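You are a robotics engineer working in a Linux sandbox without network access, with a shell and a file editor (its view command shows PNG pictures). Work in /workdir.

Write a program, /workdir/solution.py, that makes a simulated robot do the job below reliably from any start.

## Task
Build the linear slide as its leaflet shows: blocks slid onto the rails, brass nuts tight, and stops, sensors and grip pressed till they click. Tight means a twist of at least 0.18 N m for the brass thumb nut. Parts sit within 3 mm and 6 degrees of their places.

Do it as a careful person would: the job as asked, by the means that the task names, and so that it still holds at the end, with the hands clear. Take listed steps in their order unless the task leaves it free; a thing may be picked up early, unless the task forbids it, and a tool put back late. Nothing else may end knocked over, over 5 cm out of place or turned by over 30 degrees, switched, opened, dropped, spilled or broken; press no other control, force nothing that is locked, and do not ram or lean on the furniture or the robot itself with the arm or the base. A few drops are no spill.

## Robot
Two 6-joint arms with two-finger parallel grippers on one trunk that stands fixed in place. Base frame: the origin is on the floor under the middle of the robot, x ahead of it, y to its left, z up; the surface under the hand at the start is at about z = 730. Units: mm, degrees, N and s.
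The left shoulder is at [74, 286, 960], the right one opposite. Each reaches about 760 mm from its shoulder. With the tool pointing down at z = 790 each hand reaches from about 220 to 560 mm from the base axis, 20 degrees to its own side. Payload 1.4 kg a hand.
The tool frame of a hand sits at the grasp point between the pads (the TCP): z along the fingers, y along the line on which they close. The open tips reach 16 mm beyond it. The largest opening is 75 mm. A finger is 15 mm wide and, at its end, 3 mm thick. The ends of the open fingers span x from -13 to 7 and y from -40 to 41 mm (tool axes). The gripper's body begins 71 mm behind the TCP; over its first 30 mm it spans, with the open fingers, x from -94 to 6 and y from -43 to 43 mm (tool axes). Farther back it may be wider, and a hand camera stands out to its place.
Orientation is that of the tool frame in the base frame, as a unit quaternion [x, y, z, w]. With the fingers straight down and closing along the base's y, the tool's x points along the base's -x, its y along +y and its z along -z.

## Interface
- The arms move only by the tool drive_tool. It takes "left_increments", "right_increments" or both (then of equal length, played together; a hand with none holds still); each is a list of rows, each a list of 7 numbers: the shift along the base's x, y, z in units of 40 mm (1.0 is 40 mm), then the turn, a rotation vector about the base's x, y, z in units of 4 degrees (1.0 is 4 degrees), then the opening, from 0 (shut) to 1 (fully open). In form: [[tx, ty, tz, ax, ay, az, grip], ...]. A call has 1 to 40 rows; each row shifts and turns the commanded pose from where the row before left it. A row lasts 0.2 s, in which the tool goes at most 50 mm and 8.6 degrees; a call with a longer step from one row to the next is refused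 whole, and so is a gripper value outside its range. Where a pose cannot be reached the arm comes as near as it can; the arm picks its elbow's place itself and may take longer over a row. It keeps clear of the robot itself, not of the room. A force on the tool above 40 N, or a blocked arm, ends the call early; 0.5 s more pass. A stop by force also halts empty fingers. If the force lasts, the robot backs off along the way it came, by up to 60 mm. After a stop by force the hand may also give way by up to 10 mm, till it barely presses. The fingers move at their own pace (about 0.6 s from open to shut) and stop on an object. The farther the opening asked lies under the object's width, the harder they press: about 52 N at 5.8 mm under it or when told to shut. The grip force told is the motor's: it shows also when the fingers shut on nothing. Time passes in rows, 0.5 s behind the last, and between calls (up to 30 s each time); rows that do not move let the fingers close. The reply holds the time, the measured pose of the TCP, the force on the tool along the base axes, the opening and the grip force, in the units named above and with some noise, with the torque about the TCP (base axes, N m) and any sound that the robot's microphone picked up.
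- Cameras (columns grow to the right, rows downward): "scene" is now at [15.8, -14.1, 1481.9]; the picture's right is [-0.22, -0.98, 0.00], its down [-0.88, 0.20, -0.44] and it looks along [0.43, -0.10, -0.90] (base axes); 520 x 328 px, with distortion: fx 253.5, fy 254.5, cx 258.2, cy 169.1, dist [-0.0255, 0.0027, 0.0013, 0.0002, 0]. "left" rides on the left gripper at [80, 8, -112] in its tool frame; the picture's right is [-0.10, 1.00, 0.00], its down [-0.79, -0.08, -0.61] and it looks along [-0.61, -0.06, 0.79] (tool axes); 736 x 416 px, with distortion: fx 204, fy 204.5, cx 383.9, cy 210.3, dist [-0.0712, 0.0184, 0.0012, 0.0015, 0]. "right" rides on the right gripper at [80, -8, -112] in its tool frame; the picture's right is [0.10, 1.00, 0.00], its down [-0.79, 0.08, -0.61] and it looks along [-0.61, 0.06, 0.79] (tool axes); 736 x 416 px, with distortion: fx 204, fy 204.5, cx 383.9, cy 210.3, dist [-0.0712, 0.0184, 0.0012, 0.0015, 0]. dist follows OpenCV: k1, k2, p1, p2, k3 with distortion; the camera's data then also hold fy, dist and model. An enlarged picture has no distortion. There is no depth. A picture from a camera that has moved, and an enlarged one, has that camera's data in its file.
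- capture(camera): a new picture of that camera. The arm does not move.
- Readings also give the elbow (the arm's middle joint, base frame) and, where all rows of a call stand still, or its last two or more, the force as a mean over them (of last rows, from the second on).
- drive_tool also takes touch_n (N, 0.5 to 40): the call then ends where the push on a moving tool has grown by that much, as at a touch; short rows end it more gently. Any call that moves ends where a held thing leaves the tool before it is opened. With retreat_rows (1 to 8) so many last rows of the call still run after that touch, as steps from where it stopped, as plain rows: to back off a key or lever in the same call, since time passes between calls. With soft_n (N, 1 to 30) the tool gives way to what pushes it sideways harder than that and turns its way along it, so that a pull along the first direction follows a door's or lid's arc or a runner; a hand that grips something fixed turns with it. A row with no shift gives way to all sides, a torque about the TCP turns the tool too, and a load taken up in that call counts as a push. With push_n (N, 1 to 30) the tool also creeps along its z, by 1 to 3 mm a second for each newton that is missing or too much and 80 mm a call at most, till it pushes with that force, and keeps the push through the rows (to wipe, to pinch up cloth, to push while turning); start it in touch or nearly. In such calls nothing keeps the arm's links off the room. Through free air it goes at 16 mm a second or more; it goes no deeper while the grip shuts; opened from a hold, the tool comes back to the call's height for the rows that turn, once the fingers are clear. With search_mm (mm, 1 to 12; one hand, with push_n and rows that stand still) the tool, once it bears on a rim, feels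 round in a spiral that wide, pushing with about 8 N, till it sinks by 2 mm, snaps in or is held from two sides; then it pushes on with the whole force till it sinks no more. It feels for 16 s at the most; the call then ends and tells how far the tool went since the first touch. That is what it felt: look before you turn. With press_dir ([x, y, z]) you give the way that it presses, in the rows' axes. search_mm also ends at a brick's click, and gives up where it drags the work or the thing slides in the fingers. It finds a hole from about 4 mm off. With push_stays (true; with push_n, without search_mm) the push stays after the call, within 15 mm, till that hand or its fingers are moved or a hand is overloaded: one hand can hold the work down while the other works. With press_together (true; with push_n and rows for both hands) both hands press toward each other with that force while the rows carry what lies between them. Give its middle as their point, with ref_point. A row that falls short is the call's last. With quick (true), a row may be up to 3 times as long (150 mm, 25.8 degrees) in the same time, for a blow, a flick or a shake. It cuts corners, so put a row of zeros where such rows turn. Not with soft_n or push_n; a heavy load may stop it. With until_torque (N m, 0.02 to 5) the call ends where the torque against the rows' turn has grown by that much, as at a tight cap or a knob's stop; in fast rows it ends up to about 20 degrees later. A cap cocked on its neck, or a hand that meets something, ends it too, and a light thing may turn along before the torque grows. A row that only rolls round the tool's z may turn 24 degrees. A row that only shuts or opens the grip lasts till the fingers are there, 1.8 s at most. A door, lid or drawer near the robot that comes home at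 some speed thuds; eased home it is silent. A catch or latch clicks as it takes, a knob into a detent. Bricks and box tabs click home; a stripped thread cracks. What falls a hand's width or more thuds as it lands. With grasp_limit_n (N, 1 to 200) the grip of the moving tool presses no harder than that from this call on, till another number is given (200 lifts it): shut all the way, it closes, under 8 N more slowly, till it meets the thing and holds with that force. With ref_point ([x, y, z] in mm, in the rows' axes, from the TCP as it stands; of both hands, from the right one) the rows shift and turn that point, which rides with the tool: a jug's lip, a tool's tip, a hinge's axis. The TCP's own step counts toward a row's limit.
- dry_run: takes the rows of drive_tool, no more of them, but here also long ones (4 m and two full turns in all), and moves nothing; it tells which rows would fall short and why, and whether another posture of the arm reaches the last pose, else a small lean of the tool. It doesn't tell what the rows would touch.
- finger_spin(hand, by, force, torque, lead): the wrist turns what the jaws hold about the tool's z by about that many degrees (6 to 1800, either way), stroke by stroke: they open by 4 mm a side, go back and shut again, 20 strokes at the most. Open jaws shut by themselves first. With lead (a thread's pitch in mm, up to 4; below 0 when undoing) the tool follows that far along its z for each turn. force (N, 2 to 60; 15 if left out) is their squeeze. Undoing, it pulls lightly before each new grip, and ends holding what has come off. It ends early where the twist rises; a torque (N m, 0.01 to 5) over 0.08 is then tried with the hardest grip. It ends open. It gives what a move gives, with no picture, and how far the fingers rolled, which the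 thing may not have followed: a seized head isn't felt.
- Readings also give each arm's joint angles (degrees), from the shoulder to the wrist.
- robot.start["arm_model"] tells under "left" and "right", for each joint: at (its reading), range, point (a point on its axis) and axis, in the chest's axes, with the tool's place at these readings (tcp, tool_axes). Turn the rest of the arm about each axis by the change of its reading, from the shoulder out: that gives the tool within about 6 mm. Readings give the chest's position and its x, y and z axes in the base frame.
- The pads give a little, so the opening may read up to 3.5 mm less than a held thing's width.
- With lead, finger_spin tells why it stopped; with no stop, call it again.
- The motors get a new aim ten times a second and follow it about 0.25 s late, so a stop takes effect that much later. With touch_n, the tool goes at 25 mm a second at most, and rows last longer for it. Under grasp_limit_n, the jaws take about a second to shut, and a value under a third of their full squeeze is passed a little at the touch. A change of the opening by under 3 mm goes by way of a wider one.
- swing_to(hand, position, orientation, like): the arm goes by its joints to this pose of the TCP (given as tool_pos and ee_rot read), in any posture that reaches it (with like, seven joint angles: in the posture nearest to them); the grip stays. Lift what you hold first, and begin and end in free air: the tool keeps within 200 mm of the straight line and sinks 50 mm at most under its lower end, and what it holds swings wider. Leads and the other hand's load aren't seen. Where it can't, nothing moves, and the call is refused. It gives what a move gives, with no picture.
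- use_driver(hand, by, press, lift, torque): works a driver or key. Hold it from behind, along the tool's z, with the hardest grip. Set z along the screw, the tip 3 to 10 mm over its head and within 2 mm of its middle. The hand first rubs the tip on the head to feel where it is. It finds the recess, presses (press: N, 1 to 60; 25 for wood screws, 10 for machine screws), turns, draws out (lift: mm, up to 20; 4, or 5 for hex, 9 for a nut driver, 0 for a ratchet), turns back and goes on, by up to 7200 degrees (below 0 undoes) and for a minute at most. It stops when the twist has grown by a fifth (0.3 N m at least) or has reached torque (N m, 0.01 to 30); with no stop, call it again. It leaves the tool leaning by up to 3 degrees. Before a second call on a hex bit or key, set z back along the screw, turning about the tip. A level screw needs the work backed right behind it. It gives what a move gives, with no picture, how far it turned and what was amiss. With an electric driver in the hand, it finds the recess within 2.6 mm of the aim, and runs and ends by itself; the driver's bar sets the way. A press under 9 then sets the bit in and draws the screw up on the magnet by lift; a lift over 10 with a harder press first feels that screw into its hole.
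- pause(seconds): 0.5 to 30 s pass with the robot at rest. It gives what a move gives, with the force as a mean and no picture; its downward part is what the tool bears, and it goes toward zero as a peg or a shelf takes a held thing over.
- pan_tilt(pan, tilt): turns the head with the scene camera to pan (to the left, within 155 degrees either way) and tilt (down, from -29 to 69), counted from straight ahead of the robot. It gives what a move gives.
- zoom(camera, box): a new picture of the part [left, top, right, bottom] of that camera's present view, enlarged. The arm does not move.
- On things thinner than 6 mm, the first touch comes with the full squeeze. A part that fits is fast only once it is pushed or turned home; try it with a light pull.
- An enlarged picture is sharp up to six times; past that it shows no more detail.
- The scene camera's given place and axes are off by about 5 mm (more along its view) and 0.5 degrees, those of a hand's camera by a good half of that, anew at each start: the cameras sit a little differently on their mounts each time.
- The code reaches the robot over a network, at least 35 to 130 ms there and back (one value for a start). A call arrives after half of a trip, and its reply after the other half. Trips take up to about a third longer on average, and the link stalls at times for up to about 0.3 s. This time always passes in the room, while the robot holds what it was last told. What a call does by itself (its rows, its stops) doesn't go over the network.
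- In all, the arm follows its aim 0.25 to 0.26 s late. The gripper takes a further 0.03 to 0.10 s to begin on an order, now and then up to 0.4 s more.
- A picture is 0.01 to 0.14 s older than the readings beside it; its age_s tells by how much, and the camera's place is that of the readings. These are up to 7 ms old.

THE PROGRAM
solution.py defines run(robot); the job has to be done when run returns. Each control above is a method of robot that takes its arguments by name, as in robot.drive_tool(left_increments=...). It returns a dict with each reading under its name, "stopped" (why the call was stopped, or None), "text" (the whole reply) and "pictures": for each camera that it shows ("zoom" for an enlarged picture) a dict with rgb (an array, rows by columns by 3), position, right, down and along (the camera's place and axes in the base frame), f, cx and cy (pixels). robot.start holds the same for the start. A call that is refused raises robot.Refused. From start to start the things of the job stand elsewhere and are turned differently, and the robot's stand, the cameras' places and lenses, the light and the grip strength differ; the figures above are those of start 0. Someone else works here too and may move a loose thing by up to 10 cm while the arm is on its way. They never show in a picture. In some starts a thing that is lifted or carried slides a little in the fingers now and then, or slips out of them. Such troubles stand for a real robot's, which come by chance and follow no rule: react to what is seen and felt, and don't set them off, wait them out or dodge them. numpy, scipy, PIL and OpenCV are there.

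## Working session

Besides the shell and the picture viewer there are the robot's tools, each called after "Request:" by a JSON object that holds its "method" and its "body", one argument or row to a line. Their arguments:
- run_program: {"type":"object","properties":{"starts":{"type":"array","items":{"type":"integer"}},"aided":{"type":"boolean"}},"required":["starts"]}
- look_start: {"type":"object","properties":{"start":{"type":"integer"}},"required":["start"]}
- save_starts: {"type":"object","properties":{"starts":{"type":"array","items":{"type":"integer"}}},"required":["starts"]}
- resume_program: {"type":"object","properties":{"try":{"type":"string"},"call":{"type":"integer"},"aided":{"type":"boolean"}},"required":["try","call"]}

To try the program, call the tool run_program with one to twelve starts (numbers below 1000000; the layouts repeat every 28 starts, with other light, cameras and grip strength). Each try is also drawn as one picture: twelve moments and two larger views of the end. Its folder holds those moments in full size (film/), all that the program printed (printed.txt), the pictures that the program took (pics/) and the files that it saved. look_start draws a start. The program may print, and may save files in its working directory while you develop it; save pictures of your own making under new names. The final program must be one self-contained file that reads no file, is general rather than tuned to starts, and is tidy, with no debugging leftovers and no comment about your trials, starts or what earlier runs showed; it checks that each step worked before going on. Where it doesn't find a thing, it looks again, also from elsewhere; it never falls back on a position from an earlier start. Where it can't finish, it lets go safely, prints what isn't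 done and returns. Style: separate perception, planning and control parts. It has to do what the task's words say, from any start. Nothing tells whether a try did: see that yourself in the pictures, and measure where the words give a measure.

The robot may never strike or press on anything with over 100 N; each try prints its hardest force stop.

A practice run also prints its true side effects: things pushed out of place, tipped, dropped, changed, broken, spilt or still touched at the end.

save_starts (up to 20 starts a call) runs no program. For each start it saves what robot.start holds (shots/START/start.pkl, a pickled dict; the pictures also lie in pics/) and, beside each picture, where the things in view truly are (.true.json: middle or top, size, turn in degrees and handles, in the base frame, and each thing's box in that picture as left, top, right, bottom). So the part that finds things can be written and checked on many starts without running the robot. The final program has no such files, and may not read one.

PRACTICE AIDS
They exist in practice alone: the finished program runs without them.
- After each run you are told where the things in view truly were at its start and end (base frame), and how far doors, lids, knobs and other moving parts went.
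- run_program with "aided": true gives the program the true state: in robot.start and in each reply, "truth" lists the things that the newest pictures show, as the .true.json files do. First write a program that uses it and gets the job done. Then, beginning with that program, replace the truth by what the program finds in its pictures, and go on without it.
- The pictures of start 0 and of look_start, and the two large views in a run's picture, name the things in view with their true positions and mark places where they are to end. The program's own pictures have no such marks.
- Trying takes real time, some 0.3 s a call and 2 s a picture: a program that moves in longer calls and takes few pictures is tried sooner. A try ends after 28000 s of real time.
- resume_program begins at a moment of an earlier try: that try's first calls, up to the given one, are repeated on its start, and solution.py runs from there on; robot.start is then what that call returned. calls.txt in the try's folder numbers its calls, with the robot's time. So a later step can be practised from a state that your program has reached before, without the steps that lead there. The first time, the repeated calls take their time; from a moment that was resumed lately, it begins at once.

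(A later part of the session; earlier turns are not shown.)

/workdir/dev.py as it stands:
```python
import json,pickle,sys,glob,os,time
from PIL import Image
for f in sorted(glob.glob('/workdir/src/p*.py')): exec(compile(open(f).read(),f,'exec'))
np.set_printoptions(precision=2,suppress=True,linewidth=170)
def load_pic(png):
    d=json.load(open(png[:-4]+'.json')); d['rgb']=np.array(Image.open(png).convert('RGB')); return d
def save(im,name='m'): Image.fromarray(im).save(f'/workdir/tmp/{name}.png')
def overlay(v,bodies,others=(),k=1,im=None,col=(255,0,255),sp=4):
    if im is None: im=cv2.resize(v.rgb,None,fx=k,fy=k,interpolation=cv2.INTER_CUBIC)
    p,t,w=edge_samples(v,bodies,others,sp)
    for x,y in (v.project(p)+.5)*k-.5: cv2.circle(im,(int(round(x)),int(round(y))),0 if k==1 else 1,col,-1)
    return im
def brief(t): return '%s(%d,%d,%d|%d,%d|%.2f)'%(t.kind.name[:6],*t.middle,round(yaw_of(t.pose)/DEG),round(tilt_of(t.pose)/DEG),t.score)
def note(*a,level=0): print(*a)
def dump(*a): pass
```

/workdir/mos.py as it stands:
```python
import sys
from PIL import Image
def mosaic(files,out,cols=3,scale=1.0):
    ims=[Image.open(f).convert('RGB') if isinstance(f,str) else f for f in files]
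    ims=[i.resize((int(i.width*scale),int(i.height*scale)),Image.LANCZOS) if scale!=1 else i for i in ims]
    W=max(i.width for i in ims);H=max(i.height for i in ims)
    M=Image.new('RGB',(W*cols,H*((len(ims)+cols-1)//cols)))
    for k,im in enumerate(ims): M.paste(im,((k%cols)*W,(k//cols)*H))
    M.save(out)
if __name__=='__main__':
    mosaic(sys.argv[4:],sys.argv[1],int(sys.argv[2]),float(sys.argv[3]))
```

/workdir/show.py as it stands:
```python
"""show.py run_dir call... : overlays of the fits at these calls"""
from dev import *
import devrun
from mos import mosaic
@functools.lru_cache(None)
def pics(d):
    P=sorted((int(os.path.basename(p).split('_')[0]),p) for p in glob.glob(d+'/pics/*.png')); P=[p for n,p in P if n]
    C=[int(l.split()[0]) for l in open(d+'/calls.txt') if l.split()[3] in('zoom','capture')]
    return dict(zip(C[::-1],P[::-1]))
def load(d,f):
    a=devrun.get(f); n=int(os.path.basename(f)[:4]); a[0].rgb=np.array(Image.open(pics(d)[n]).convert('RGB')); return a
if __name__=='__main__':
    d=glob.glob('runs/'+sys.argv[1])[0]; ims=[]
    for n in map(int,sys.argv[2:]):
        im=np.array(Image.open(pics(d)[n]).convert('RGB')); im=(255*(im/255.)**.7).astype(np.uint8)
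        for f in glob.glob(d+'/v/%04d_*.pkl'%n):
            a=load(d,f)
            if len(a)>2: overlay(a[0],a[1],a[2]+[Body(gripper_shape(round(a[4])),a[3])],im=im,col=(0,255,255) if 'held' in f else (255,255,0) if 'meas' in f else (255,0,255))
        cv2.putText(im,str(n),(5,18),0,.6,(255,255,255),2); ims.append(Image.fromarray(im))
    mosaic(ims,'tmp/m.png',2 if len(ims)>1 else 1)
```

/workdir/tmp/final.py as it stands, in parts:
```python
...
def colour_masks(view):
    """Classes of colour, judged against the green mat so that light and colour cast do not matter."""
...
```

Request:
{"method": "run_program", "body": {
  "starts": [12,13,15,16,18,20,21,22,23,24,25,26]
}}

```text
start 12: the program ran to its end; ended at 2143 s after 1230 calls; force stops 0; side effects: none; picture: runs/031_start12/film.png
truly, at the start (base frame, mm): slide bed middle [505.0, 128.0, 742.0], turned -90.0 degrees; slide rail middle [377.0, 194.0, 737.0], turned -94.0 degrees; slide rail middle [319.0, 188.0, 737.0], turned -93.0 degrees; runner block middle [628.0, -93.0, 751.0], turned 83.0 degrees; runner block middle [678.0, -210.0, 751.0], turned -74.0 degrees; runner block middle [540.0, -112.0, 751.0], turned 62.0 degrees; runner block middle [509.0, -212.0, 751.0], turned -96.0 degrees; slide table middle [524.0, 402.0, 748.0], turned 1.0 degrees; white scale bar middle [422.0, 507.0, 737.0], turned -15.0 degrees; brass thumb nut middle [347.0, -126.0, 737.0], turned -37.0 degrees; red end stop middle [628.0, 110.0, 749.0], turned 38.0 degrees; brass thumb nut middle [302.0, -175.0, 737.0], turned -164.0 degrees; red end stop middle [361.0, -68.0, 749.0], turned 37.0 degrees; brass thumb nut middle [333.0, 5.0, 737.0], turned 25.0 degrees; red end stop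 middle [585.0, -246.0, 749.0], turned -116.0 degrees; brass thumb nut middle [283.0, -119.0, 737.0], turned -41.0 degrees
truly, at the end (base frame, mm): slide bed middle [505.0, 128.0, 742.0], turned -90.0 degrees; slide rail middle [469.0, 128.0, 751.0], turned -90.0 degrees; slide rail middle [541.0, 129.0, 751.0], turned -90.0 degrees; runner block middle [469.0, 157.0, 767.0], turned 90.0 degrees; runner block middle [470.0, 100.0, 767.0], turned -89.0 degrees; runner block middle [541.0, 158.0, 767.0], turned 90.0 degrees; runner block middle [541.0, 101.0, 767.0], turned -90.0 degrees; slide table middle [506.0, 128.0, 786.0], turned -90.0 degrees; white scale bar middle [432.0, 128.0, 751.0], turned -90.0 degrees; brass thumb nut middle [541.0, 101.0, 783.0], turned 42.0 degrees; red end stop middle [541.0, 42.0, 755.0], turned -8.0 degrees; brass thumb nut middle [470.0, 100.0, 783.0], turned -172.0 degrees; red end stop middle [541.0, 214.0, 755.0], turned 83.0 degrees; brass thumb nut middle [469.0, 157.0, 783.0], turned 117.0 degrees; red end stop middle [469.0, 42.0, 755.0], turned -71.0 degrees; brass thumb nut middle [541.0, 158.0, 783.0], turned 40.0 degrees
The slide is built.
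calls 1230 sim 2142 real 2172

start 13: the program ran to its end; ended at 3099 s after 1848 calls; force stops 0; side effects: none; picture: runs/031_start13/film.png
truly, at the start (base frame, mm): slide bed middle [405.0, -72.0, 742.0], turned -90.0 degrees; slide rail middle [185.0, -133.0, 737.0], turned 87.0 degrees; slide rail middle [230.0, -12.0, 737.0], turned -87.0 degrees; runner block middle [536.0, -476.0, 751.0], turned 143.0 degrees; runner block middle [521.0, -392.0, 751.0], turned 0.0 degrees; runner block middle [398.0, -294.0, 751.0], turned 98.0 degrees; runner block middle [186.0, -358.0, 751.0], turned -103.0 degrees; slide table middle [518.0, 279.0, 748.0], turned -95.0 degrees; white scale bar middle [351.0, 182.0, 737.0], turned -25.0 degrees; brass thumb nut middle [184.0, -295.0, 737.0], turned -169.0 degrees; red end stop middle [260.0, -254.0, 749.0], turned -137.0 degrees; brass thumb nut middle [253.0, -363.0, 737.0], turned -177.0 degrees; red end stop middle [453.0, -315.0, 749.0], turned -86.0 degrees; brass thumb nut middle [281.0, -421.0, 737.0], turned 113.0 degrees; red end stop middle [426.0, -400.0, 749.0], turned 93.0 degrees; brass thumb nut middle [224.0, -427.0, 737.0], turned 2.0 degrees
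truly, at the end (base frame, mm): slide bed middle [405.0, -72.0, 742.0], turned -90.0 degrees; slide rail middle [369.0, -72.0, 751.0], turned 90.0 degrees; slide rail middle [441.0, -72.0, 751.0], turned -90.0 degrees; runner block middle [441.0, -101.0, 767.0], turned -90.0 degrees; runner block middle [441.0, -45.0, 767.0], turned 90.0 degrees; runner block middle [369.0, -43.0, 767.0], turned -90.0 degrees; runner block middle [369.0, -101.0, 767.0], turned -91.0 degrees; slide table middle [406.0, -72.0, 786.0], turned -90.0 degrees; white scale bar middle [332.0, -72.0, 751.0], turned -90.0 degrees; brass thumb nut middle [369.0, -101.0, 783.0], turned -14.0 degrees; red end stop middle [369.0, 14.0, 755.0], turned -168.0 degrees; brass thumb nut middle [441.0, -101.0, 783.0], turned -53.0 degrees; red end stop middle [369.0, -158.0, 755.0], turned -33.0 degrees; brass thumb nut middle [441.0, -45.0, 783.0], turned -143.0 degrees; red end stop middle [441.0, 14.0, 755.0], turned 152.0 degrees; brass thumb nut middle [369.0, -43.0, 783.0], turned 61.0 degrees
The slide is built.
calls 1848 sim 3099 real 2894

start 15: the program ran to its end; ended at 2089 s after 1250 calls; force stops 0; side effects: none; picture: runs/031_start15/film.png
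truly, at the start (base frame, mm): slide bed middle [405.0, -22.0, 742.0], turned -90.0 degrees; slide rail middle [285.0, -24.0, 737.0], turned -88.0 degrees; slide rail middle [205.0, -10.0, 737.0], turned -105.0 degrees; runner block middle [245.0, -286.0, 751.0], turned -69.0 degrees; runner block middle [572.0, -268.0, 751.0], turned -5.0 degrees; runner block middle [209.0, -170.0, 751.0], turned -149.0 degrees; runner block middle [416.0, -344.0, 751.0], turned 36.0 degrees; slide table middle [518.0, 279.0, 748.0], turned -16.0 degrees; white scale bar middle [366.0, 243.0, 737.0], turned -54.0 degrees; brass thumb nut middle [485.0, -247.0, 737.0], turned -180.0 degrees; red end stop middle [274.0, -195.0, 749.0], turned -167.0 degrees; brass thumb nut middle [438.0, -274.0, 737.0], turned -49.0 degrees; red end stop middle [386.0, -411.0, 749.0], turned 77.0 degrees; brass thumb nut middle [177.0, -289.0, 737.0], turned -99.0 degrees; red end stop middle [375.0, -239.0, 749.0], turned 22.0 degrees; brass thumb nut middle [206.0, -366.0, 737.0], turned 25.0 degrees
truly, at the end (base frame, mm): slide bed middle [405.0, -22.0, 742.0], turned -90.0 degrees; slide rail middle [441.0, -22.0, 751.0], turned -90.0 degrees; slide rail middle [369.0, -22.0, 751.0], turned -90.0 degrees; runner block middle [442.0, -49.0, 767.0], turned 90.0 degrees; runner block middle [370.0, -51.0, 767.0], turned -90.0 degrees; runner block middle [369.0, 6.0, 767.0], turned 90.0 degrees; runner block middle [441.0, 8.0, 767.0], turned 90.0 degrees; slide table middle [405.0, -22.0, 786.0], turned -89.0 degrees; white scale bar middle [333.0, -22.0, 751.0], turned -90.0 degrees; brass thumb nut middle [442.0, -49.0, 783.0], turned -27.0 degrees; red end stop middle [441.0, -108.0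, 755.0], turned 163.0 degrees; brass thumb nut middle [441.0, 8.0, 783.0], turned -27.0 degrees; red end stop middle [369.0, -108.0, 755.0], turned 105.0 degrees; brass thumb nut middle [370.0, -51.0, 783.0], turned 7.0 degrees; red end stop middle [441.0, 64.0, 755.0], turned 68.0 degrees; brass thumb nut middle [369.0, 6.0, 783.0], turned 160.0 degrees
The slide is built.
calls 1250 sim 2089 real 2154

start 16: the program ran to its end; ended at 2875 s after 1698 calls; force stops 0; side effects: none; picture: runs/031_start16/film.png
truly, at the start (base frame, mm): slide bed middle [405.0, 28.0, 742.0], turned -90.0 degrees; slide rail middle [276.0, 48.0, 737.0], turned -92.0 degrees; slide rail middle [216.0, 108.0, 737.0], turned -85.0 degrees; runner block middle [578.0, -292.0, 751.0], turned 180.0 degrees; runner block middle [557.0, -382.0, 751.0], turned 91.0 degrees; runner block middle [408.0, -202.0, 751.0], turned -95.0 degrees; runner block middle [446.0, -305.0, 751.0], turned -87.0 degrees; slide table middle [456.0, 373.0, 748.0], turned 118.0 degrees; white scale bar middle [293.0, 412.0, 737.0], turned -1.0 degrees; brass thumb nut middle [529.0, 91.0, 737.0], turned -50.0 degrees; red end stop middle [176.0, -108.0, 749.0], turned 28.0 degrees; brass thumb nut middle [268.0, -171.0, 737.0], turned 171.0 degrees; red end stop middle [540.0, -110.0, 749.0], turned 178.0 degrees; brass thumb nut middle [191.0, -275.0, 737.0], turned 168.0 degrees; red end stop middle [474.0, -235.0, 749.0], turned -16.0 degrees; brass thumb nut middle [268.0, -121.0, 737.0], turned 120.0 degrees
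truly, at the end (base frame, mm): slide bed middle [405.0, 28.0, 742.0], turned -90.0 degrees; slide rail middle [441.0, 28.0, 751.0], turned -90.0 degrees; slide rail middle [370.0, 28.0, 751.0], turned -90.0 degrees; runner block middle [370.0, -2.0, 767.0], turned -90.0 degrees; runner block middle [441.0, 2.0, 767.0], turned -90.0 degrees; runner block middle [441.0, 58.0, 767.0], turned -90.0 degrees; runner block middle [369.0, 55.0, 767.0], turned 89.0 degrees; slide table middle [406.0, 28.0, 786.0], turned 91.0 degrees; white scale bar middle [333.0, 28.0, 751.0], turned -90.0 degrees; brass thumb nut middle [369.0, 55.0, 783.0], turned -5.0 degrees; red end stop middle [369.0, -58.0, 755.0], turned -3.0 degrees; brass thumb nut middle [441.0, 2.0, 783.0], turned 26.0 degrees; red end stop middle [369.0, 114.0, 755.0], turned 164.0 degrees; brass thumb nut middle [370.0, -2.0, 783.0], turned -111.0 degrees; red end stop middle [441.0, 114.0, 755.0], turned 29.0 degrees; brass thumb nut middle [441.0, 58.0, 783.0], turned -174.0 degrees
The slide is built.
calls 1698 sim 2875 real 2962

start 18: the program ran to its end; ended at 2279 s after 1431 calls; force stops 0; side effects: none; picture: runs/031_start18/film.png
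truly, at the start (base frame, mm): slide bed middle [505.0, 28.0, 742.0], turned -90.0 degrees; slide rail middle [374.0, -41.0, 737.0], turned 85.0 degrees; slide rail middle [281.0, 73.0, 737.0], turned -93.0 degrees; runner block middle [565.0, -260.0, 751.0], turned -83.0 degrees; runner block middle [577.0, -368.0, 751.0], turned 29.0 degrees; runner block middle [508.0, -212.0, 751.0], turned -91.0 degrees; runner block middle [500.0, -320.0, 751.0], turned 1.0 degrees; slide table middle [557.0, 285.0, 748.0], turned 128.0 degrees; white scale bar middle [385.0, 282.0, 737.0], turned -117.0 degrees; brass thumb nut middle [625.0, -173.0, 737.0], turned 179.0 degrees; red end stop middle [363.0, 94.0, 749.0], turned -95.0 degrees; brass thumb nut middle [356.0, -227.0, 737.0], turned -144.0 degrees; red end stop middle [306.0, -222.0, 749.0], turned -74.0 degrees; brass thumb nut middle [339.0, -335.0, 737.0], turned 171.0 degrees; red end stop middle [279.0, -104.0, 749.0], turned -137.0 degrees; brass thumb nut middle [329.0, -276.0, 737.0], turned -175.0 degrees
truly, at the end (base frame, mm): slide bed middle [505.0, 28.0, 742.0], turned -90.0 degrees; slide rail middle [541.0, 28.0, 751.0], turned 90.0 degrees; slide rail middle [470.0, 28.0, 751.0], turned -90.0 degrees; runner block middle [470.0, -3.0, 767.0], turned 89.0 degrees; runner block middle [542.0, 2.0, 767.0], turned 90.0 degrees; runner block middle [469.0, 55.0, 767.0], turned -90.0 degrees; runner block middle [541.0, 59.0, 767.0], turned 89.0 degrees; slide table middle [505.0, 28.0, 786.0], turned 92.0 degrees; white scale bar middle [433.0, 28.0, 751.0], turned -90.0 degrees; brass thumb nut middle [542.0, 2.0, 783.0], turned -161.0 degrees; red end stop middle [541.0, -58.0, 755.0],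 turned -109.0 degrees; brass thumb nut middle [541.0, 59.0, 783.0], turned -100.0 degrees; red end stop middle [469.0, 114.0, 755.0], turned -75.0 degrees; brass thumb nut middle [469.0, 55.0, 783.0], turned -97.0 degrees; red end stop middle [541.0, 114.0, 755.0], turned -92.0 degrees; brass thumb nut middle [470.0, -3.0, 783.0], turned -130.0 degrees
The slide is built.
calls 1431 sim 2279 real 2510

start 20: the program ran to its end; ended at 2292 s after 1330 calls; force stops 0; side effects: none; picture: runs/031_start20/film.png
truly, at the start (base frame, mm): slide bed middle [405.0, 78.0, 742.0], turned -90.0 degrees; slide rail middle [286.0, 105.0, 737.0], turned -87.0 degrees; slide rail middle [195.0, 166.0, 737.0], turned 88.0 degrees; runner block middle [475.0, -181.0, 751.0], turned -146.0 degrees; runner block middle [253.0, -74.0, 751.0], turned 72.0 degrees; runner block middle [541.0, -269.0, 751.0], turned -167.0 degrees; runner block middle [452.0, -257.0, 751.0], turned 31.0 degrees; slide table middle [533.0, 389.0, 748.0], turned -30.0 degrees; white scale bar middle [295.0, 331.0, 737.0], turned 144.0 degrees; brass thumb nut middle [266.0, -277.0, 737.0], turned -118.0 degrees; red end stop middle [529.0, 29.0, 749.0], turned -74.0 degrees; brass thumb nut middle [196.0, -26.0, 737.0], turned -172.0 degrees; red end stop middle [189.0, -132.0, 749.0], turned -85.0 degrees; brass thumb nut middle [219.0, -177.0, 737.0], turned -174.0 degrees; red end stop middle [365.0, -201.0, 753.0], turned 121.0 degrees; brass thumb nut middle [411.0, -118.0, 737.0], turned 91.0 degrees
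truly, at the end (base frame, mm): slide bed middle [405.0, 78.0, 742.0], turned -90.0 degrees; slide rail middle [441.0, 78.0, 751.0], turned -90.0 degrees; slide rail middle [369.0, 78.0, 751.0], turned 90.0 degrees; runner block middle [441.0, 49.0, 767.0], turned -91.0 degrees; runner block middle [369.0, 49.0, 767.0], turned -91.0 degrees; runner block middle [369.0, 105.0, 767.0], turned -91.0 degrees; runner block middle [441.0, 107.0, 767.0], turned 89.0 degrees; slide table middle [406.0, 78.0, 786.0], turned -90.0 degrees; white scale bar middle [333.0, 78.0, 751.0], turned -90.0 degrees; brass thumb nut middle [441.0, 49.0, 783.0], turned -114.0 degrees; red end stop middle [369.0, 164.0, 755.0], turned -134.0 degrees; brass thumb nut middle [369.0, 49.0, 783.0], turned -68.0 degrees; red end stop middle [369.0, -8.0, 755.0], turned 35.0 degrees; brass thumb nut middle [369.0, 105.0, 783.0], turned -48.0 degrees; red end stop middle [441.0, -8.0, 755.0], turned 136.0 degrees; brass thumb nut middle [441.0, 107.0, 783.0], turned 62.0 degrees
The slide is built.
calls 1330 sim 2291 real 2326

start 21: the program ran to its end; ended at 2082 s after 1241 calls; force stops 0; side effects: none; picture: runs/031_start21/film.png
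truly, at the start (base frame, mm): slide bed middle [455.0, 78.0, 742.0], turned -90.0 degrees; slide rail middle [319.0, 184.0, 737.0], turned 93.0 degrees; slide rail middle [252.0, 155.0, 737.0], turned -82.0 degrees; runner block middle [516.0, -143.0, 751.0], turned -34.0 degrees; runner block middle [599.0, -259.0, 751.0], turned 127.0 degrees; runner block middle [239.0, -55.0, 751.0], turned 67.0 degrees; runner block middle [293.0, -330.0, 751.0], turned -24.0 degrees; slide table middle [560.0, 400.0, 748.0], turned -96.0 degrees; white scale bar middle [455.0, 416.0, 737.0], turned -88.0 degrees; brass thumb nut middle [300.0, -49.0, 737.0], turned 167.0 degrees; red end stop middle [447.0, -158.0, 749.0], turned -167.0 degrees; brass thumb nut middle [307.0, -170.0, 737.0], turned 103.0 degrees; red end stop middle [448.0, -275.0, 749.0], turned -39.0 degrees; brass thumb nut middle [502.0, -234.0, 737.0], turned 0.0 degrees; red end stop middle [278.0, -253.0, 749.0], turned 81.0 degrees; brass thumb nut middle [441.0, -210.0, 737.0], turned -94.0 degrees
truly, at the end (base frame, mm): slide bed middle [455.0, 78.0, 742.0], turned -90.0 degrees; slide rail middle [419.0, 78.0, 751.0], turned 90.0 degrees; slide rail middle [491.0, 79.0, 751.0], turned -90.0 degrees; runner block middle [491.0, 107.0, 767.0], turned -91.0 degrees; runner block middle [491.0, 50.0, 767.0], turned -90.0 degrees; runner block middle [419.0, 106.0, 767.0], turned 90.0 degrees; runner block middle [420.0, 49.0, 767.0], turned 90.0 degrees; slide table middle [456.0, 77.0, 786.0], turned -90.0 degrees; white scale bar middle [382.0, 78.0, 751.0], turned -90.0 degrees; brass thumb nut middle [491.0, 107.0, 783.0], turned -111.0 degrees; red end stop middle [491.0, 164.0, 755.0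], turned 179.0 degrees; brass thumb nut middle [491.0, 50.0, 783.0], turned 178.0 degrees; red end stop middle [491.0, -8.0, 755.0], turned -10.0 degrees; brass thumb nut middle [420.0, 49.0, 783.0], turned 81.0 degrees; red end stop middle [419.0, 164.0, 755.0], turned 67.0 degrees; brass thumb nut middle [419.0, 106.0, 783.0], turned -30.0 degrees
The slide is built.
calls 1241 sim 2082 real 2052

start 22: the program ran to its end; ended at 2455 s after 1568 calls; force stops 0; side effects: none; picture: runs/031_start22/film.png
truly, at the start (base frame, mm): slide bed middle [455.0, 128.0, 742.0], turned -90.0 degrees; slide rail middle [327.0, 134.0, 737.0], turned -98.0 degrees; slide rail middle [258.0, 127.0, 737.0], turned -99.0 degrees; runner block middle [530.0, -98.0, 751.0], turned 96.0 degrees; runner block middle [665.0, -143.0, 751.0], turned 98.0 degrees; runner block middle [442.0, -110.0, 751.0], turned -90.0 degrees; runner block middle [521.0, -245.0, 751.0], turned 131.0 degrees; slide table middle [634.0, 463.0, 748.0], turned 139.0 degrees; white scale bar middle [261.0, 456.0, 737.0], turned -97.0 degrees; brass thumb nut middle [243.0, -176.0, 737.0], turned 122.0 degrees; red end stop middle [255.0, -46.0, 749.0], turned -67.0 degrees; brass thumb nut middle [309.0, -42.0, 737.0], turned -120.0 degrees; red end stop middle [599.0, -213.0, 749.0], turned -97.0 degrees; brass thumb nut middle [272.0, -96.0, 737.0], turned 42.0 degrees; red end stop middle [223.0, -240.0, 749.0], turned -59.0 degrees; brass thumb nut middle [321.0, -209.0, 737.0], turned -134.0 degrees
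truly, at the end (base frame, mm): slide bed middle [455.0, 128.0, 742.0], turned -90.0 degrees; slide rail middle [419.0, 128.0, 751.0], turned -90.0 degrees; slide rail middle [491.0, 128.0, 751.0], turned -90.0 degrees; runner block middle [419.0, 155.0, 767.0], turned 89.0 degrees; runner block middle [419.0, 99.0, 767.0], turned 89.0 degrees; runner block middle [491.0, 156.0, 767.0], turned -91.0 degrees; runner block middle [491.0, 98.0, 767.0], turned -91.0 degrees; slide table middle [456.0, 127.0, 786.0], turned -91.0 degrees; white scale bar middle [383.0, 128.0, 751.0], turned -90.0 degrees; brass thumb nut middle [419.0, 155.0, 783.0], turned -97.0 degrees; red end stop middle [491.0, 214.0, 755.0], turned -6.0 degrees; brass thumb nut middle [491.0, 98.0, 783.0], turned -105.0 degrees; red end stop middle [419.0, 214.0, 755.0], turned -50.0 degrees; brass thumb nut middle [491.0, 156.0, 783.0], turned 127.0 degrees; red end stop middle [419.0, 42.0, 755.0], turned -165.0 degrees; brass thumb nut middle [419.0, 99.0, 783.0], turned -144.0 degrees
The slide is built.
calls 1568 sim 2455 real 2737

start 23: the program ran to its end; ended at 2162 s after 1195 calls; force stops 0; side effects: none; picture: runs/031_start23/film.png
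truly, at the start (base frame, mm): slide bed middle [405.0, -22.0, 742.0], turned -90.0 degrees; slide rail middle [273.0, -78.0, 737.0], turned -94.0 degrees; slide rail middle [191.0, -48.0, 737.0], turned -98.0 degrees; runner block middle [555.0, -297.0, 751.0], turned 10.0 degrees; runner block middle [482.0, -372.0, 751.0], turned 123.0 degrees; runner block middle [469.0, -290.0, 751.0], turned -83.0 degrees; runner block middle [400.0, -309.0, 751.0], turned -2.0 degrees; slide table middle [480.0, 324.0, 748.0], turned -36.0 degrees; white scale bar middle [292.0, 381.0, 737.0], turned -165.0 degrees; brass thumb nut middle [223.0, -300.0, 737.0], turned -95.0 degrees; red end stop middle [249.0, -293.0, 749.0], turned -35.0 degrees; brass thumb nut middle [180.0, -233.0, 737.0], turned -78.0 degrees; red end stop middle [261.0, -244.0, 749.0], turned 171.0 degrees; brass thumb nut middle [278.0, -366.0, 737.0], turned 108.0 degrees; red end stop middle [177.0, -184.0, 749.0], turned -112.0 degrees; brass thumb nut middle [419.0, -376.0, 737.0], turned -102.0 degrees
truly, at the end (base frame, mm): slide bed middle [405.0, -22.0, 742.0], turned -90.0 degrees; slide rail middle [441.0, -22.0, 751.0], turned -90.0 degrees; slide rail middle [369.0, -22.0, 751.0], turned -90.0 degrees; runner block middle [369.0, 7.0, 767.0], turned 89.0 degrees; runner block middle [441.0, -50.0, 767.0], turned -91.0 degrees; runner block middle [370.0, -49.0, 767.0], turned 89.0 degrees; runner block middle [441.0, 7.0, 767.0], turned 90.0 degrees; slide table middle [405.0, -21.0, 786.0], turned -89.0 degrees; white scale bar middle [333.0, -21.0, 751.0], turned -90.0 degrees; brass thumb nut middle [369.0, 7.0, 783.0], turned 101.0 degrees; red end stop middle [369.0, -108.0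, 755.0], turned -119.0 degrees; brass thumb nut middle [370.0, -49.0, 783.0], turned 92.0 degrees; red end stop middle [441.0, 64.0, 755.0], turned 157.0 degrees; brass thumb nut middle [441.0, -50.0, 783.0], turned -88.0 degrees; red end stop middle [369.0, 64.0, 755.0], turned 38.0 degrees; brass thumb nut middle [441.0, 7.0, 783.0], turned 22.0 degrees
The slide is built.
calls 1195 sim 2162 real 2116

start 24: the program ran to its end; ended at 1445 s after 1016 calls; force stops 0; side effects: none; picture: runs/031_start24/film.png
truly, at the start (base frame, mm): slide bed middle [455.0, 78.0, 742.0], turned -90.0 degrees; slide rail middle [326.0, 44.0, 737.0], turned -94.0 degrees; slide rail middle [247.0, 109.0, 737.0], turned 103.0 degrees; runner block middle [488.0, -137.0, 751.0], turned -93.0 degrees; runner block middle [515.0, -217.0, 751.0], turned -114.0 degrees; runner block middle [669.0, -221.0, 751.0], turned 101.0 degrees; runner block middle [504.0, -304.0, 751.0], turned -3.0 degrees; slide table middle [475.0, 396.0, 748.0], turned -127.0 degrees; white scale bar middle [294.0, 309.0, 737.0], turned 56.0 degrees; brass thumb nut middle [316.0, -104.0, 737.0], turned 173.0 degrees; red end stop middle [280.0, -148.0, 749.0], turned -4.0 degrees; brass thumb nut middle [454.0, -203.0, 737.0], turned 66.0 degrees; red end stop middle [436.0, -157.0, 749.0], turned 92.0 degrees; brass thumb nut middle [236.0, -95.0, 737.0], turned -148.0 degrees; red end stop middle [612.0, -177.0, 749.0], turned 104.0 degrees; brass thumb nut middle [312.0, -194.0, 737.0], turned -4.0 degrees
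truly, at the end (base frame, mm): slide bed middle [455.0, 78.0, 742.0], turned -90.0 degrees; slide rail middle [419.0, 77.0, 751.0], turned -90.0 degrees; slide rail middle [491.0, 78.0, 751.0], turned 90.0 degrees; runner block middle [491.0, 106.0, 767.0], turned -90.0 degrees; runner block middle [557.0, 106.0, 746.0], turned -85.0 degrees; runner block middle [419.0, 105.0, 767.0], turned 91.0 degrees; runner block middle [492.0, 48.0, 767.0], turned 90.0 degrees; slide table middle [475.0, 396.0, 748.0], turned -127.0 degrees; white scale bar middle [294.0, 309.0, 737.0], turned 56.0 degrees; brass thumb nut middle [316.0, -104.0, 737.0], turned 173.0 degrees; red end stop middle [280.0, -148.0, 749.0], turned -4.0 degrees; brass thumb nut middle [454.0, -203.0, 737.0], turned 66.0 degrees; red end stop middle [436.0, -157.0, 749.0], turned 92.0 degrees; brass thumb nut middle [236.0, -95.0, 737.0], turned -148.0 degrees; red end stop middle [612.0, -177.0, 749.0], turned 104.0 degrees; brass thumb nut middle [312.0, -194.0, 737.0], turned -4.0 degrees
Stopped: could not find a block
Not done: blocks, stops, table, nuts, grip, sensors, scale bar
calls 1016 sim 1445 real 1118

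start 25: the program ran to its end; ended at 1087 s after 571 calls; force stops 0; side effects: none; picture: runs/031_start25/film.png
truly, at the start (base frame, mm): slide bed middle [505.0, 128.0, 742.0], turned -90.0 degrees; slide rail middle [378.0, 127.0, 737.0], turned -90.0 degrees; slide rail middle [268.0, 141.0, 737.0], turned -87.0 degrees; runner block middle [589.0, -95.0, 751.0], turned 103.0 degrees; runner block middle [598.0, -281.0, 751.0], turned -39.0 degrees; runner block middle [347.0, -87.0, 751.0], turned 18.0 degrees; runner block middle [500.0, -161.0, 751.0], turned -61.0 degrees; slide table middle [567.0, 409.0, 748.0], turned 2.0 degrees; white scale bar middle [444.0, 383.0, 737.0], turned -94.0 degrees; brass thumb nut middle [278.0, -40.0, 737.0], turned 8.0 degrees; red end stop middle [639.0, -29.0, 749.0], turned 179.0 degrees; brass thumb nut middle [320.0, -228.0, 737.0], turned 14.0 degrees; red end stop middle [726.0, -85.0, 749.0], turned 2.0 degrees; brass thumb nut middle [584.0, -215.0, 737.0], turned 159.0 degrees; red end stop middle [374.0, -175.0, 749.0], turned -99.0 degrees; brass thumb nut middle [490.0, -94.0, 737.0], turned -106.0 degrees
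truly, at the end (base frame, mm): slide bed middle [505.0, 128.0, 742.0], turned -90.0 degrees; slide rail middle [541.0, 128.0, 751.0], turned -90.0 degrees; slide rail middle [268.0, 141.0, 737.0], turned -87.0 degrees; runner block middle [589.0, -95.0, 751.0], turned 103.0 degrees; runner block middle [598.0, -281.0, 751.0], turned -39.0 degrees; runner block middle [347.0, -87.0, 751.0], turned 18.0 degrees; runner block middle [500.0, -161.0, 751.0], turned -61.0 degrees; slide table middle [567.0, 409.0, 748.0], turned 2.0 degrees; white scale bar middle [444.0, 383.0, 737.0], turned -94.0 degrees; brass thumb nut middle [278.0, -40.0, 737.0], turned 8.0 degrees; red end stop middle [639.0, -29.0, 749.0], turned 179.0 degrees; brass thumb nut middle [320.0, -228.0, 737.0], turned 14.0 degrees; red end stop middle [726.0, -85.0, 749.0], turned 2.0 degrees; brass thumb nut middle [584.0, -215.0, 737.0], turned 159.0 degrees; red end stop middle [374.0, -175.0, 749.0], turned -99.0 degrees; brass thumb nut middle [490.0, -94.0, 737.0], turned -106.0 degrees
Stopped: could not find a rail
Not done: rails, blocks, stops, table, nuts, grip, sensors, scale bar
calls 571 sim 1087 real 886

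start 26: the program ran to its end; ended at 2413 s after 1488 calls; force stops 0; side effects: none; picture: runs/031_start26/film.png
truly, at the start (base frame, mm): slide bed middle [488.0, -5.0, 742.0], turned 98.0 degrees; slide rail middle [343.0, -13.0, 737.0], turned -91.0 degrees; slide rail middle [281.0, -30.0, 737.0], turned -90.0 degrees; runner block middle [621.0, -287.0, 751.0], turned 13.0 degrees; runner block middle [600.0, -372.0, 751.0], turned 128.0 degrees; runner block middle [521.0, -349.0, 751.0], turned 150.0 degrees; runner block middle [445.0, -334.0, 751.0], turned -95.0 degrees; slide table middle [461.0, 283.0, 748.0], turned -16.0 degrees; white scale bar middle [292.0, 344.0, 737.0], turned 79.0 degrees; brass thumb nut middle [288.0, -302.0, 737.0], turned -19.0 degrees; red end stop middle [554.0, -213.0, 749.0], turned -2.0 degrees; brass thumb nut middle [234.0, -333.0, 737.0], turned -29.0 degrees; red end stop middle [547.0, -285.0, 749.0], turned -48.0 degrees; brass thumb nut middle [290.0, -253.0, 737.0], turned -104.0 degrees; red end stop middle [284.0, -227.0, 749.0], turned 119.0 degrees; brass thumb nut middle [238.0, -138.0, 737.0], turned 95.0 degrees
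truly, at the end (base frame, mm): slide bed middle [488.0, -5.0, 742.0], turned 98.0 degrees; slide rail middle [452.0, -10.0, 751.0], turned -82.0 degrees; slide rail middle [524.0, 0.0, 751.0], turned -82.0 degrees; runner block middle [448.0, 17.0, 767.0], turned 98.0 degrees; runner block middle [456.0, -38.0, 767.0], turned -83.0 degrees; runner block middle [528.0, -28.0, 767.0], turned -82.0 degrees; runner block middle [519.0, 29.0, 767.0], turned -82.0 degrees; slide table middle [487.0, -5.0, 786.0], turned -81.0 degrees; white scale bar middle [560.0, 5.0, 751.0], turned 98.0 degrees; brass thumb nut middle [528.0, -28.0, 783.0], turned -32.0 degrees; red end stop middle [464.0, -95.0, 755.0], turned -53.0 degrees; brass thumb nut middle [448.0, 17.0, 783.0], turned -20.0 degrees; red end stop middle [512.0, 85.0, 755.0], turned -10.0 degrees; brass thumb nut middle [456.0, -38.0, 783.0], turned -90.0 degrees; red end stop middle [441.0, 75.0, 755.0], turned -114.0 degrees; brass thumb nut middle [519.0, 29.0, 783.0], turned 174.0 degrees
The slide is built.
calls 1488 sim 2413 real 2485
```

```bash
cd /workdir; for s in 12 13 15 16 18 20 21 22 23 24 25 26; do echo "== $s"; ./L 031_start$s 0 9999 'TROUBLE|STOPPED|pop|RAKE' | cut -d' ' -f1,3- | cut -c1-75 | sed 's/TROUBLE //; s/the //g' | head -14 | tr '\n' ';'; echo; done; for s in 16 18; do ./J 031_start$s | cut -c1-330; done
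```

```text
== 12
89 STOPPED stopped in row 6 (left hand): arm was blocked; commanded;91 STOPPED stopped in row 5 (left hand): arm was blocked; commanded;168 block did not go where it was pushed;244 STOPPED stopped in row 6 (left hand): arm was blocked; commande;246 STOPPED stopped in row 5 (left hand): arm was blocked; commande;440 STOPPED stopped in row 6 (left hand): arm was blocked; commande;442 STOPPED stopped in row 3 (left hand): arm was blocked; commande;
== 13
109 could not find a rail;160 could not find a rail;211 could not find a rail;262 could not find a rail;313 could not find a rail;364 could not find a rail;415 could not find a rail;466 could not find a rail;517 could not find a rail;538 RAKE rail(184,-127,736|87,0|0.69) [54.92 -3.03 0.];552 rail did not go where it was pushed;792 block is not where it was seen;800 block is not where it was seen;916 stop is not where it was seen;
== 15
111 block is not where it was seen;410 stop slipped out of fingers;565 table slipped out of fingers;
== 16
726 nut does not go in;961 nut does not go in;1131 nut does not go in;
== 18
322 block is not where it was seen;
== 20
52 RAKE rail(195,160,737|87,0|0.80) [34.96 -1.61 0.];111 block slipped out of fingers;129 block is not where it was seen;249 block is not where it was seen;342 block was not caught between fingers;364 block lies otherwise than it seemed;583 table slipped out of fingers;585 STOPPED stopped in row 1 (left hand): held thing left tool; the;938 nut slipped out of fingers;940 STOPPED stopped in row 1 (right hand): held thing left tool; th;
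== 21
707 STOPPED stopped in row 27 (left hand): held thing left tool; th;707 stopped in row 27 (left hand): held thing left tool; th;
== 22
612 table does not go in;734 table does not go in;848 table does not go in;1019 nut slipped out of fingers;1021 STOPPED stopped in row 1 (left hand): held thing left tool; th;
== 23
49 RAKE rail(196,-52,736|81,0|0.96) [54.39 -8.17 0.];55 rail is not where it was seen;57 RAKE rail(195,-46,737|81,0|0.92) [54.36 -8.38 0.];150 block is not where it was seen;376 stop is not where it was seen;526 table slipped out of fingers;528 STOPPED stopped in row 2 (left hand): held thing left tool; the;1141 HEARD pop;
== 24
61 rail is not where it was seen;137 block is not where it was seen;222 block is not where it was seen;291 block slipped out of fingers;454 could not find a block;505 could not find a block;556 could not find a block;607 could not find a block;658 could not find a block;709 could not find a block;760 could not find a block;811 could not find a block;862 could not find a block;913 could not find a block;
== 25
15 could not find bed;110 could not find a rail;156 could not find a rail;202 could not find a rail;248 could not find a rail;294 could not find a rail;340 could not find a rail;386 could not find a rail;432 could not find a rail;478 could not find a rail;524 could not find a rail;570 could not find a rail;
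== 26
126 block did not go where it was pushed;172 block did not go where it was pushed;260 block does not run onto its rail;352 block did not go where it was pushed;625 stop lies otherwise than it seemed;
1.5:-0.3/-2.8 2.0:-0.1/-2.7 2.5:-0.3/-2.4 3.0:-0.3/-2.0 3.5:-0.2/-1.8 4.0:-1.4/-0.4 4.0:-0.3/-0.1 1.0:0.1/-0.2 z 21.83
   1574 2714 square [1.54 1.2 -0.3 -1.04] 0.2 0.37

end 1696 2869 square [1.38 1.08 -1.7 -1.6] -0.3 0.94
1.5:-0.2/-1.5 2.0:-0.1/-1.4 2.5:-0.1/-1.2 3.0:-0.1/-1.2 3.5:-0.2/-0.9 4.0:-0.2/-0.8 4.5:-0.4/-0.4 4.5:-0.3/-0.1 1.0:-0.0/-0.0 z 25.54
   1281 2099 square [1.1 2.23 -2.1 -1.61] 0.0 2.14
1.5:0.0/-0.2 z 13.85
   1420 2263 square [1.29 2.46 -2.1 -1.6] 0.0 2.29
1.5:0.0/-0.2 
end 1429 2273 square [1.33 2.55 -2.1 -1.5] 0.0 2.32
```

```bash
cd /workdir && export OMP_NUM_THREADS=1 && cat > c21.py <<'EOF'
"""c21.py run:survey_index[:colour] ... : survey picture and mask"""
from dev import *
import dev,devrun
dev.note=lambda *a,level=0:None
def survey(r,i):
    f=sorted(glob.glob('runs/%s/v/*_survey.pkl'%r))[i]; v,w=devrun.get(f); v.rgb=np.array(Image.open('runs/%s/v/survey%s.png'%(r,os.path.basename(f)[:4]))); return v,w
if __name__=='__main__':
  rows=[]
  for a in sys.argv[1:]:
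    r,i,c=a.split(':'); v,w=survey(r,int(i)); m=colour_masks(v)[c]
    print(r,[brief(p) for p in w.parts if p.kind in(RAIL,BAR,TABLE,BLOCK)])
    im=overlay(v,w.parts)
    row=np.hstack([im,np.dstack([m*255]*3).astype(np.uint8)]); rows.append(cv2.resize(row,(1800,int(1800*row.shape[0]/row.shape[1])),interpolation=cv2.INTER_AREA))
  save(np.vstack(rows))
EOF
python c21.py 031_start13:0:light 031_start25:1:light 031_start24:3:green
```

```text
031_start13 ['table(517,284,733|85,0|0.97)', 'rail(229,-7,737|93,0|0.97)', 'scale (350,186,736|-25,0|0.87)', 'block(521,-387,740|-180,0|0.95)', 'block(535,-471,740|142,0|0.94)', 'block(397,-289,740|98,0|0.94)', 'block(185,-353,740|77,0|0.73)']
031_start25 ['rail(535,129,751|-89,0|0.95)', 'block(343,-87,741|18,0|0.95)', 'block(497,-159,741|119,0|0.94)', 'block(585,-93,741|103,0|0.94)', 'block(596,-279,741|141,0|0.91)']
031_start24 ['rail(496,75,751|-90,0|0.98)', 'rail(424,74,751|-90,0|0.98)', 'block(496,103,757|-90,0|0.93)', 'block(497,44,757|-90,0|0.97)', 'block(424,102,757|-90,0|0.91)', 'table(478,392,734|54,0|0.98)', 'scale (298,305,736|56,0|0.94)']
```

View /workdir/tmp/m.png

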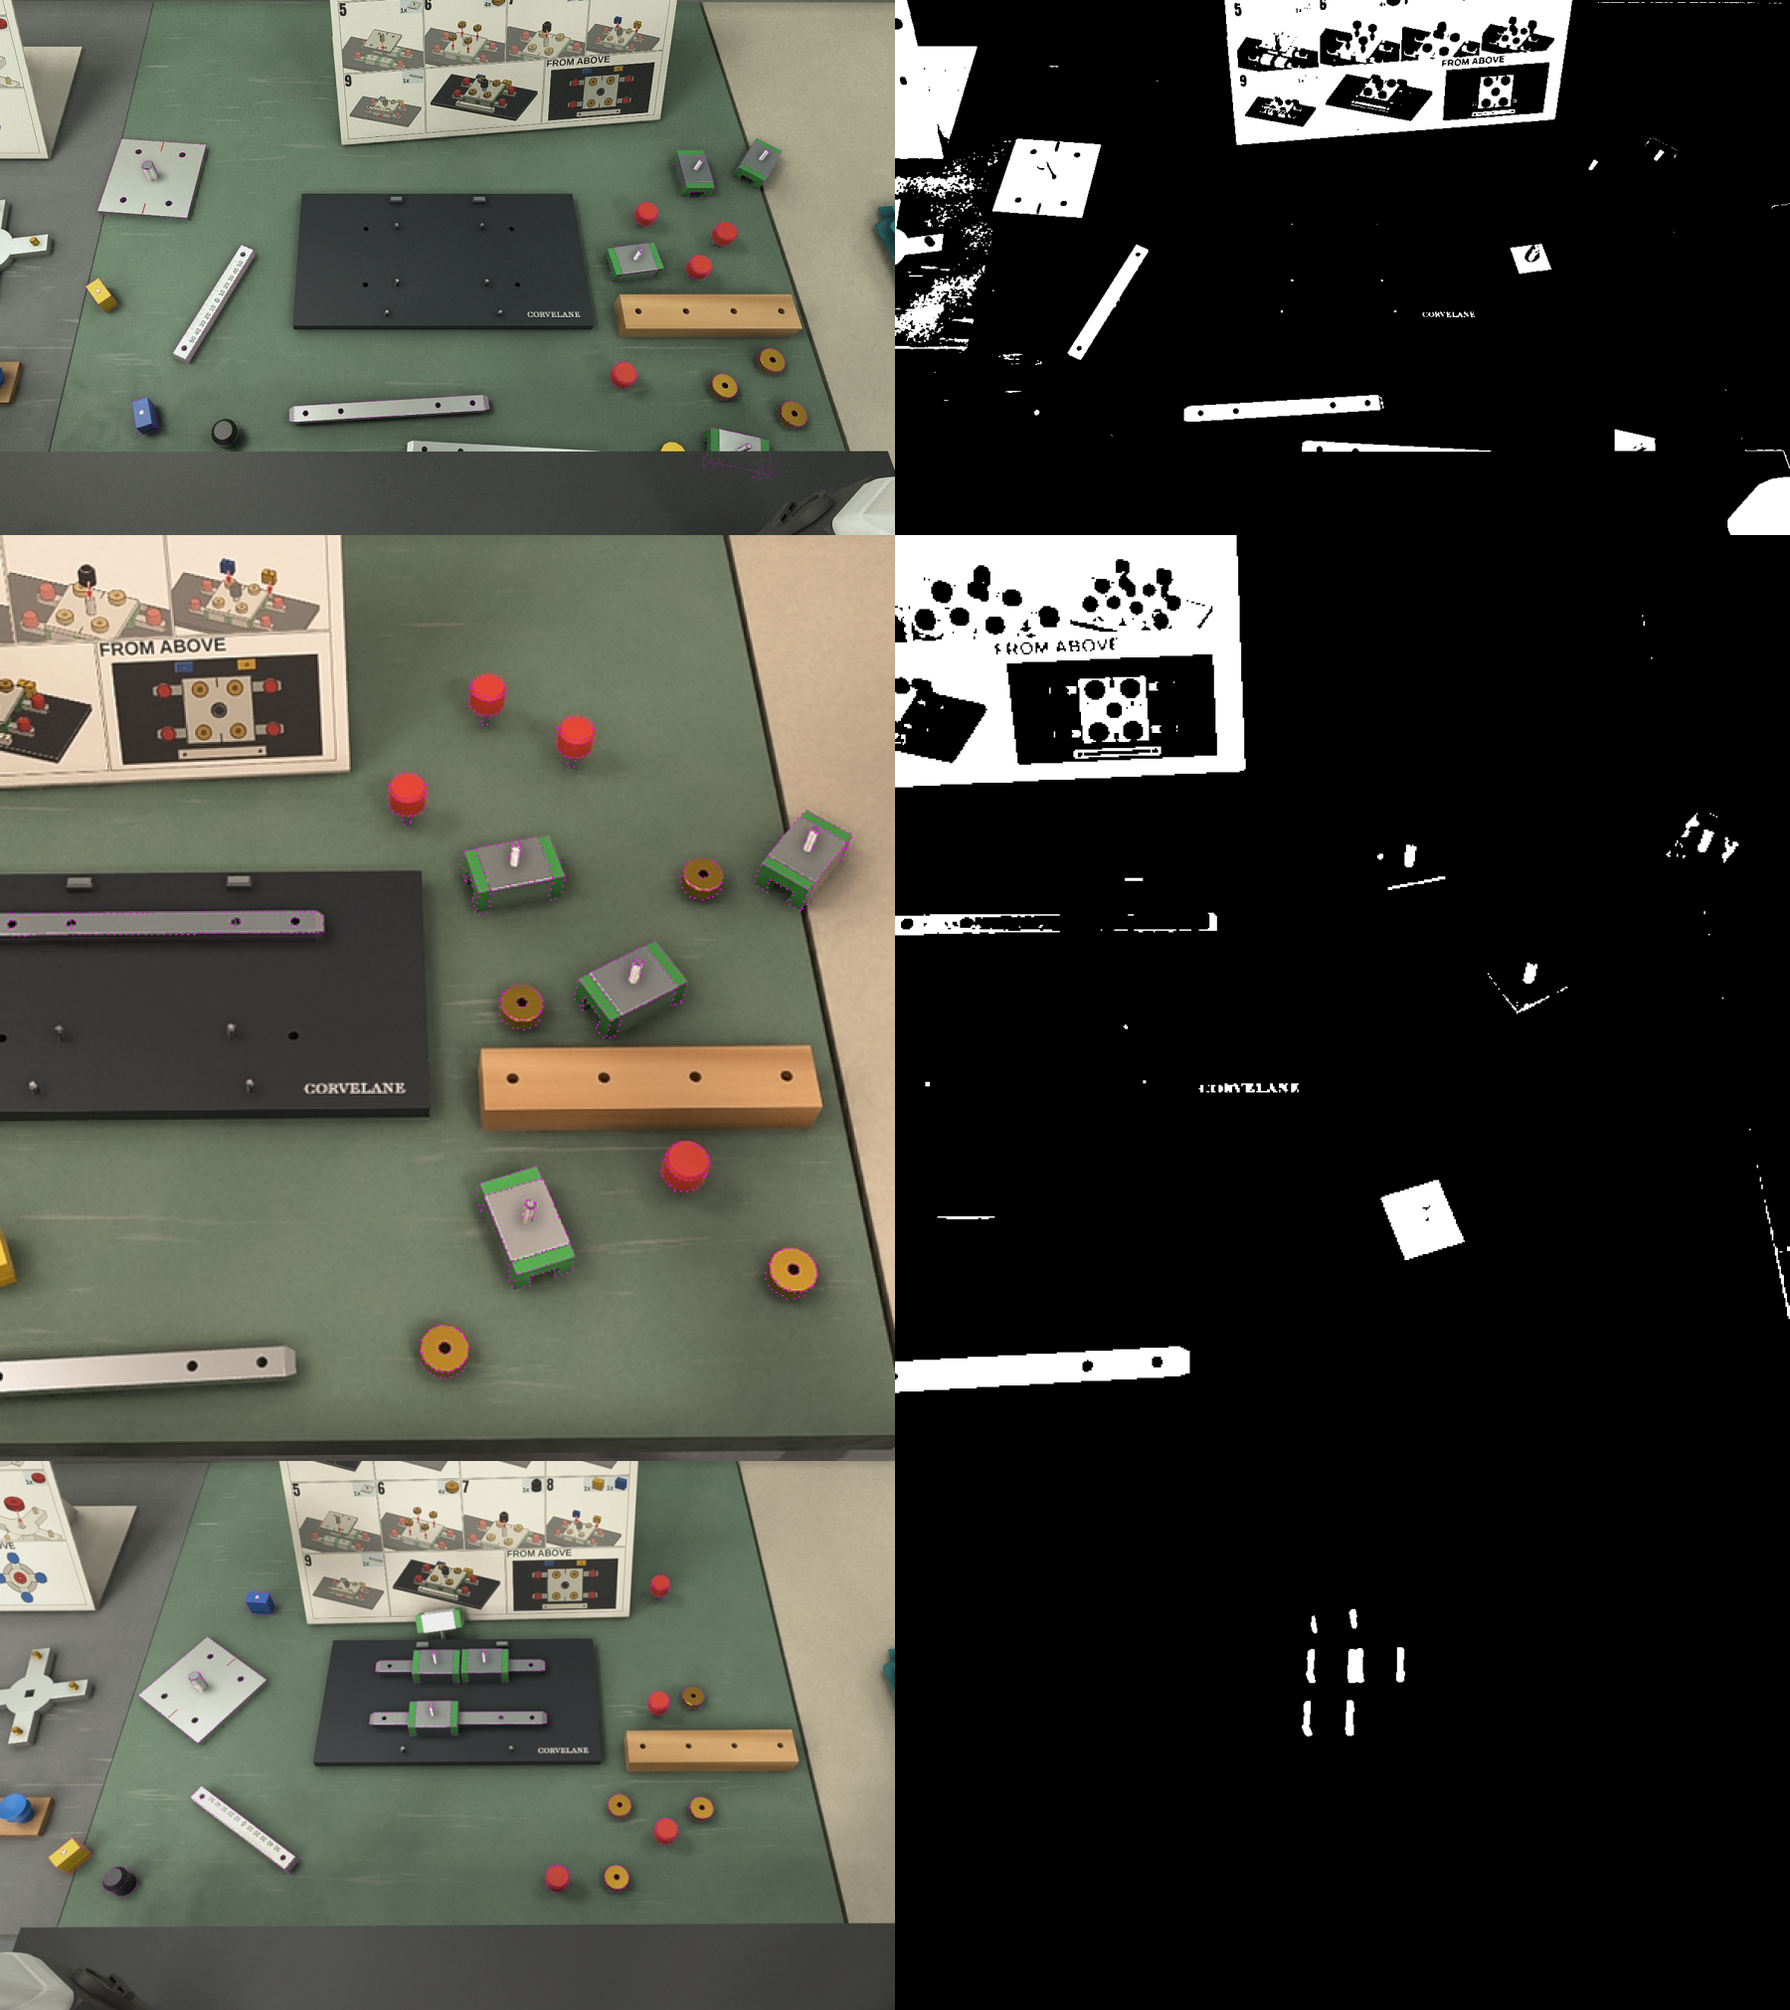

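```bash
cd /workdir && ./L 031_start13 60 112 'search' | cut -c1-150; ./L 031_start13 515 560 'search|see rail|TROUBLE' | cut -c1-120; python - <<'EOF'
import subprocess
from show import *
d='runs/031_start13'
ns=[int(l.split()[0]) for l in subprocess.getoutput("./L 031_start13 65 112 search").split('\n')]
W=Image.new('RGB',(1472,624))
for i,n in enumerate(ns[:8]): W.paste(Image.open(pics(d)[n]).resize((490,277)).crop((0,35,490,243)),(i%3*490,i//3*208))
W.save('tmp/m.png')
EOF
ls shots | wc -l; ls runs/031_start13/pics | sed -n 1,8p
```

```text
74 93 search left []
79 102 search right []
84 111 search left []
89 122 search right []
94 131 search left []
99 139 search right []
104 148 search left []
109 158 search right []
517 817 search right []
517 817 TROUBLE could not find a rail
533 834 search left []
538 842 search right ['rail(184,-127,736|87,0|0.69)']
542 859 see rail 1 1.00 137 [-8.74 2.1 0.0] [-0.3 0.2 0.4] chi 5
545 862 see rail 1 0.99 134 [-0.45 0.6 -0.2] [-0.1 0.0 0.1] chi 0
552 872 see rail 1 0.50 166 [2.46 1.6 -0.0] [0.1 -0.1 -0.4] chi 1
552 872 see rail 1 0.52 167 [2.08 -0.7 -0.3] [0.1 0.1 -0.4] chi 0
552 872 TROUBLE the rail did not go where it was pushed
554 874 search right []
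28
000_left.json
000_left.png
000_right.json
000_right.png
000_scene.json
000_scene.png
004_zoom.json
004_zoom.png
```

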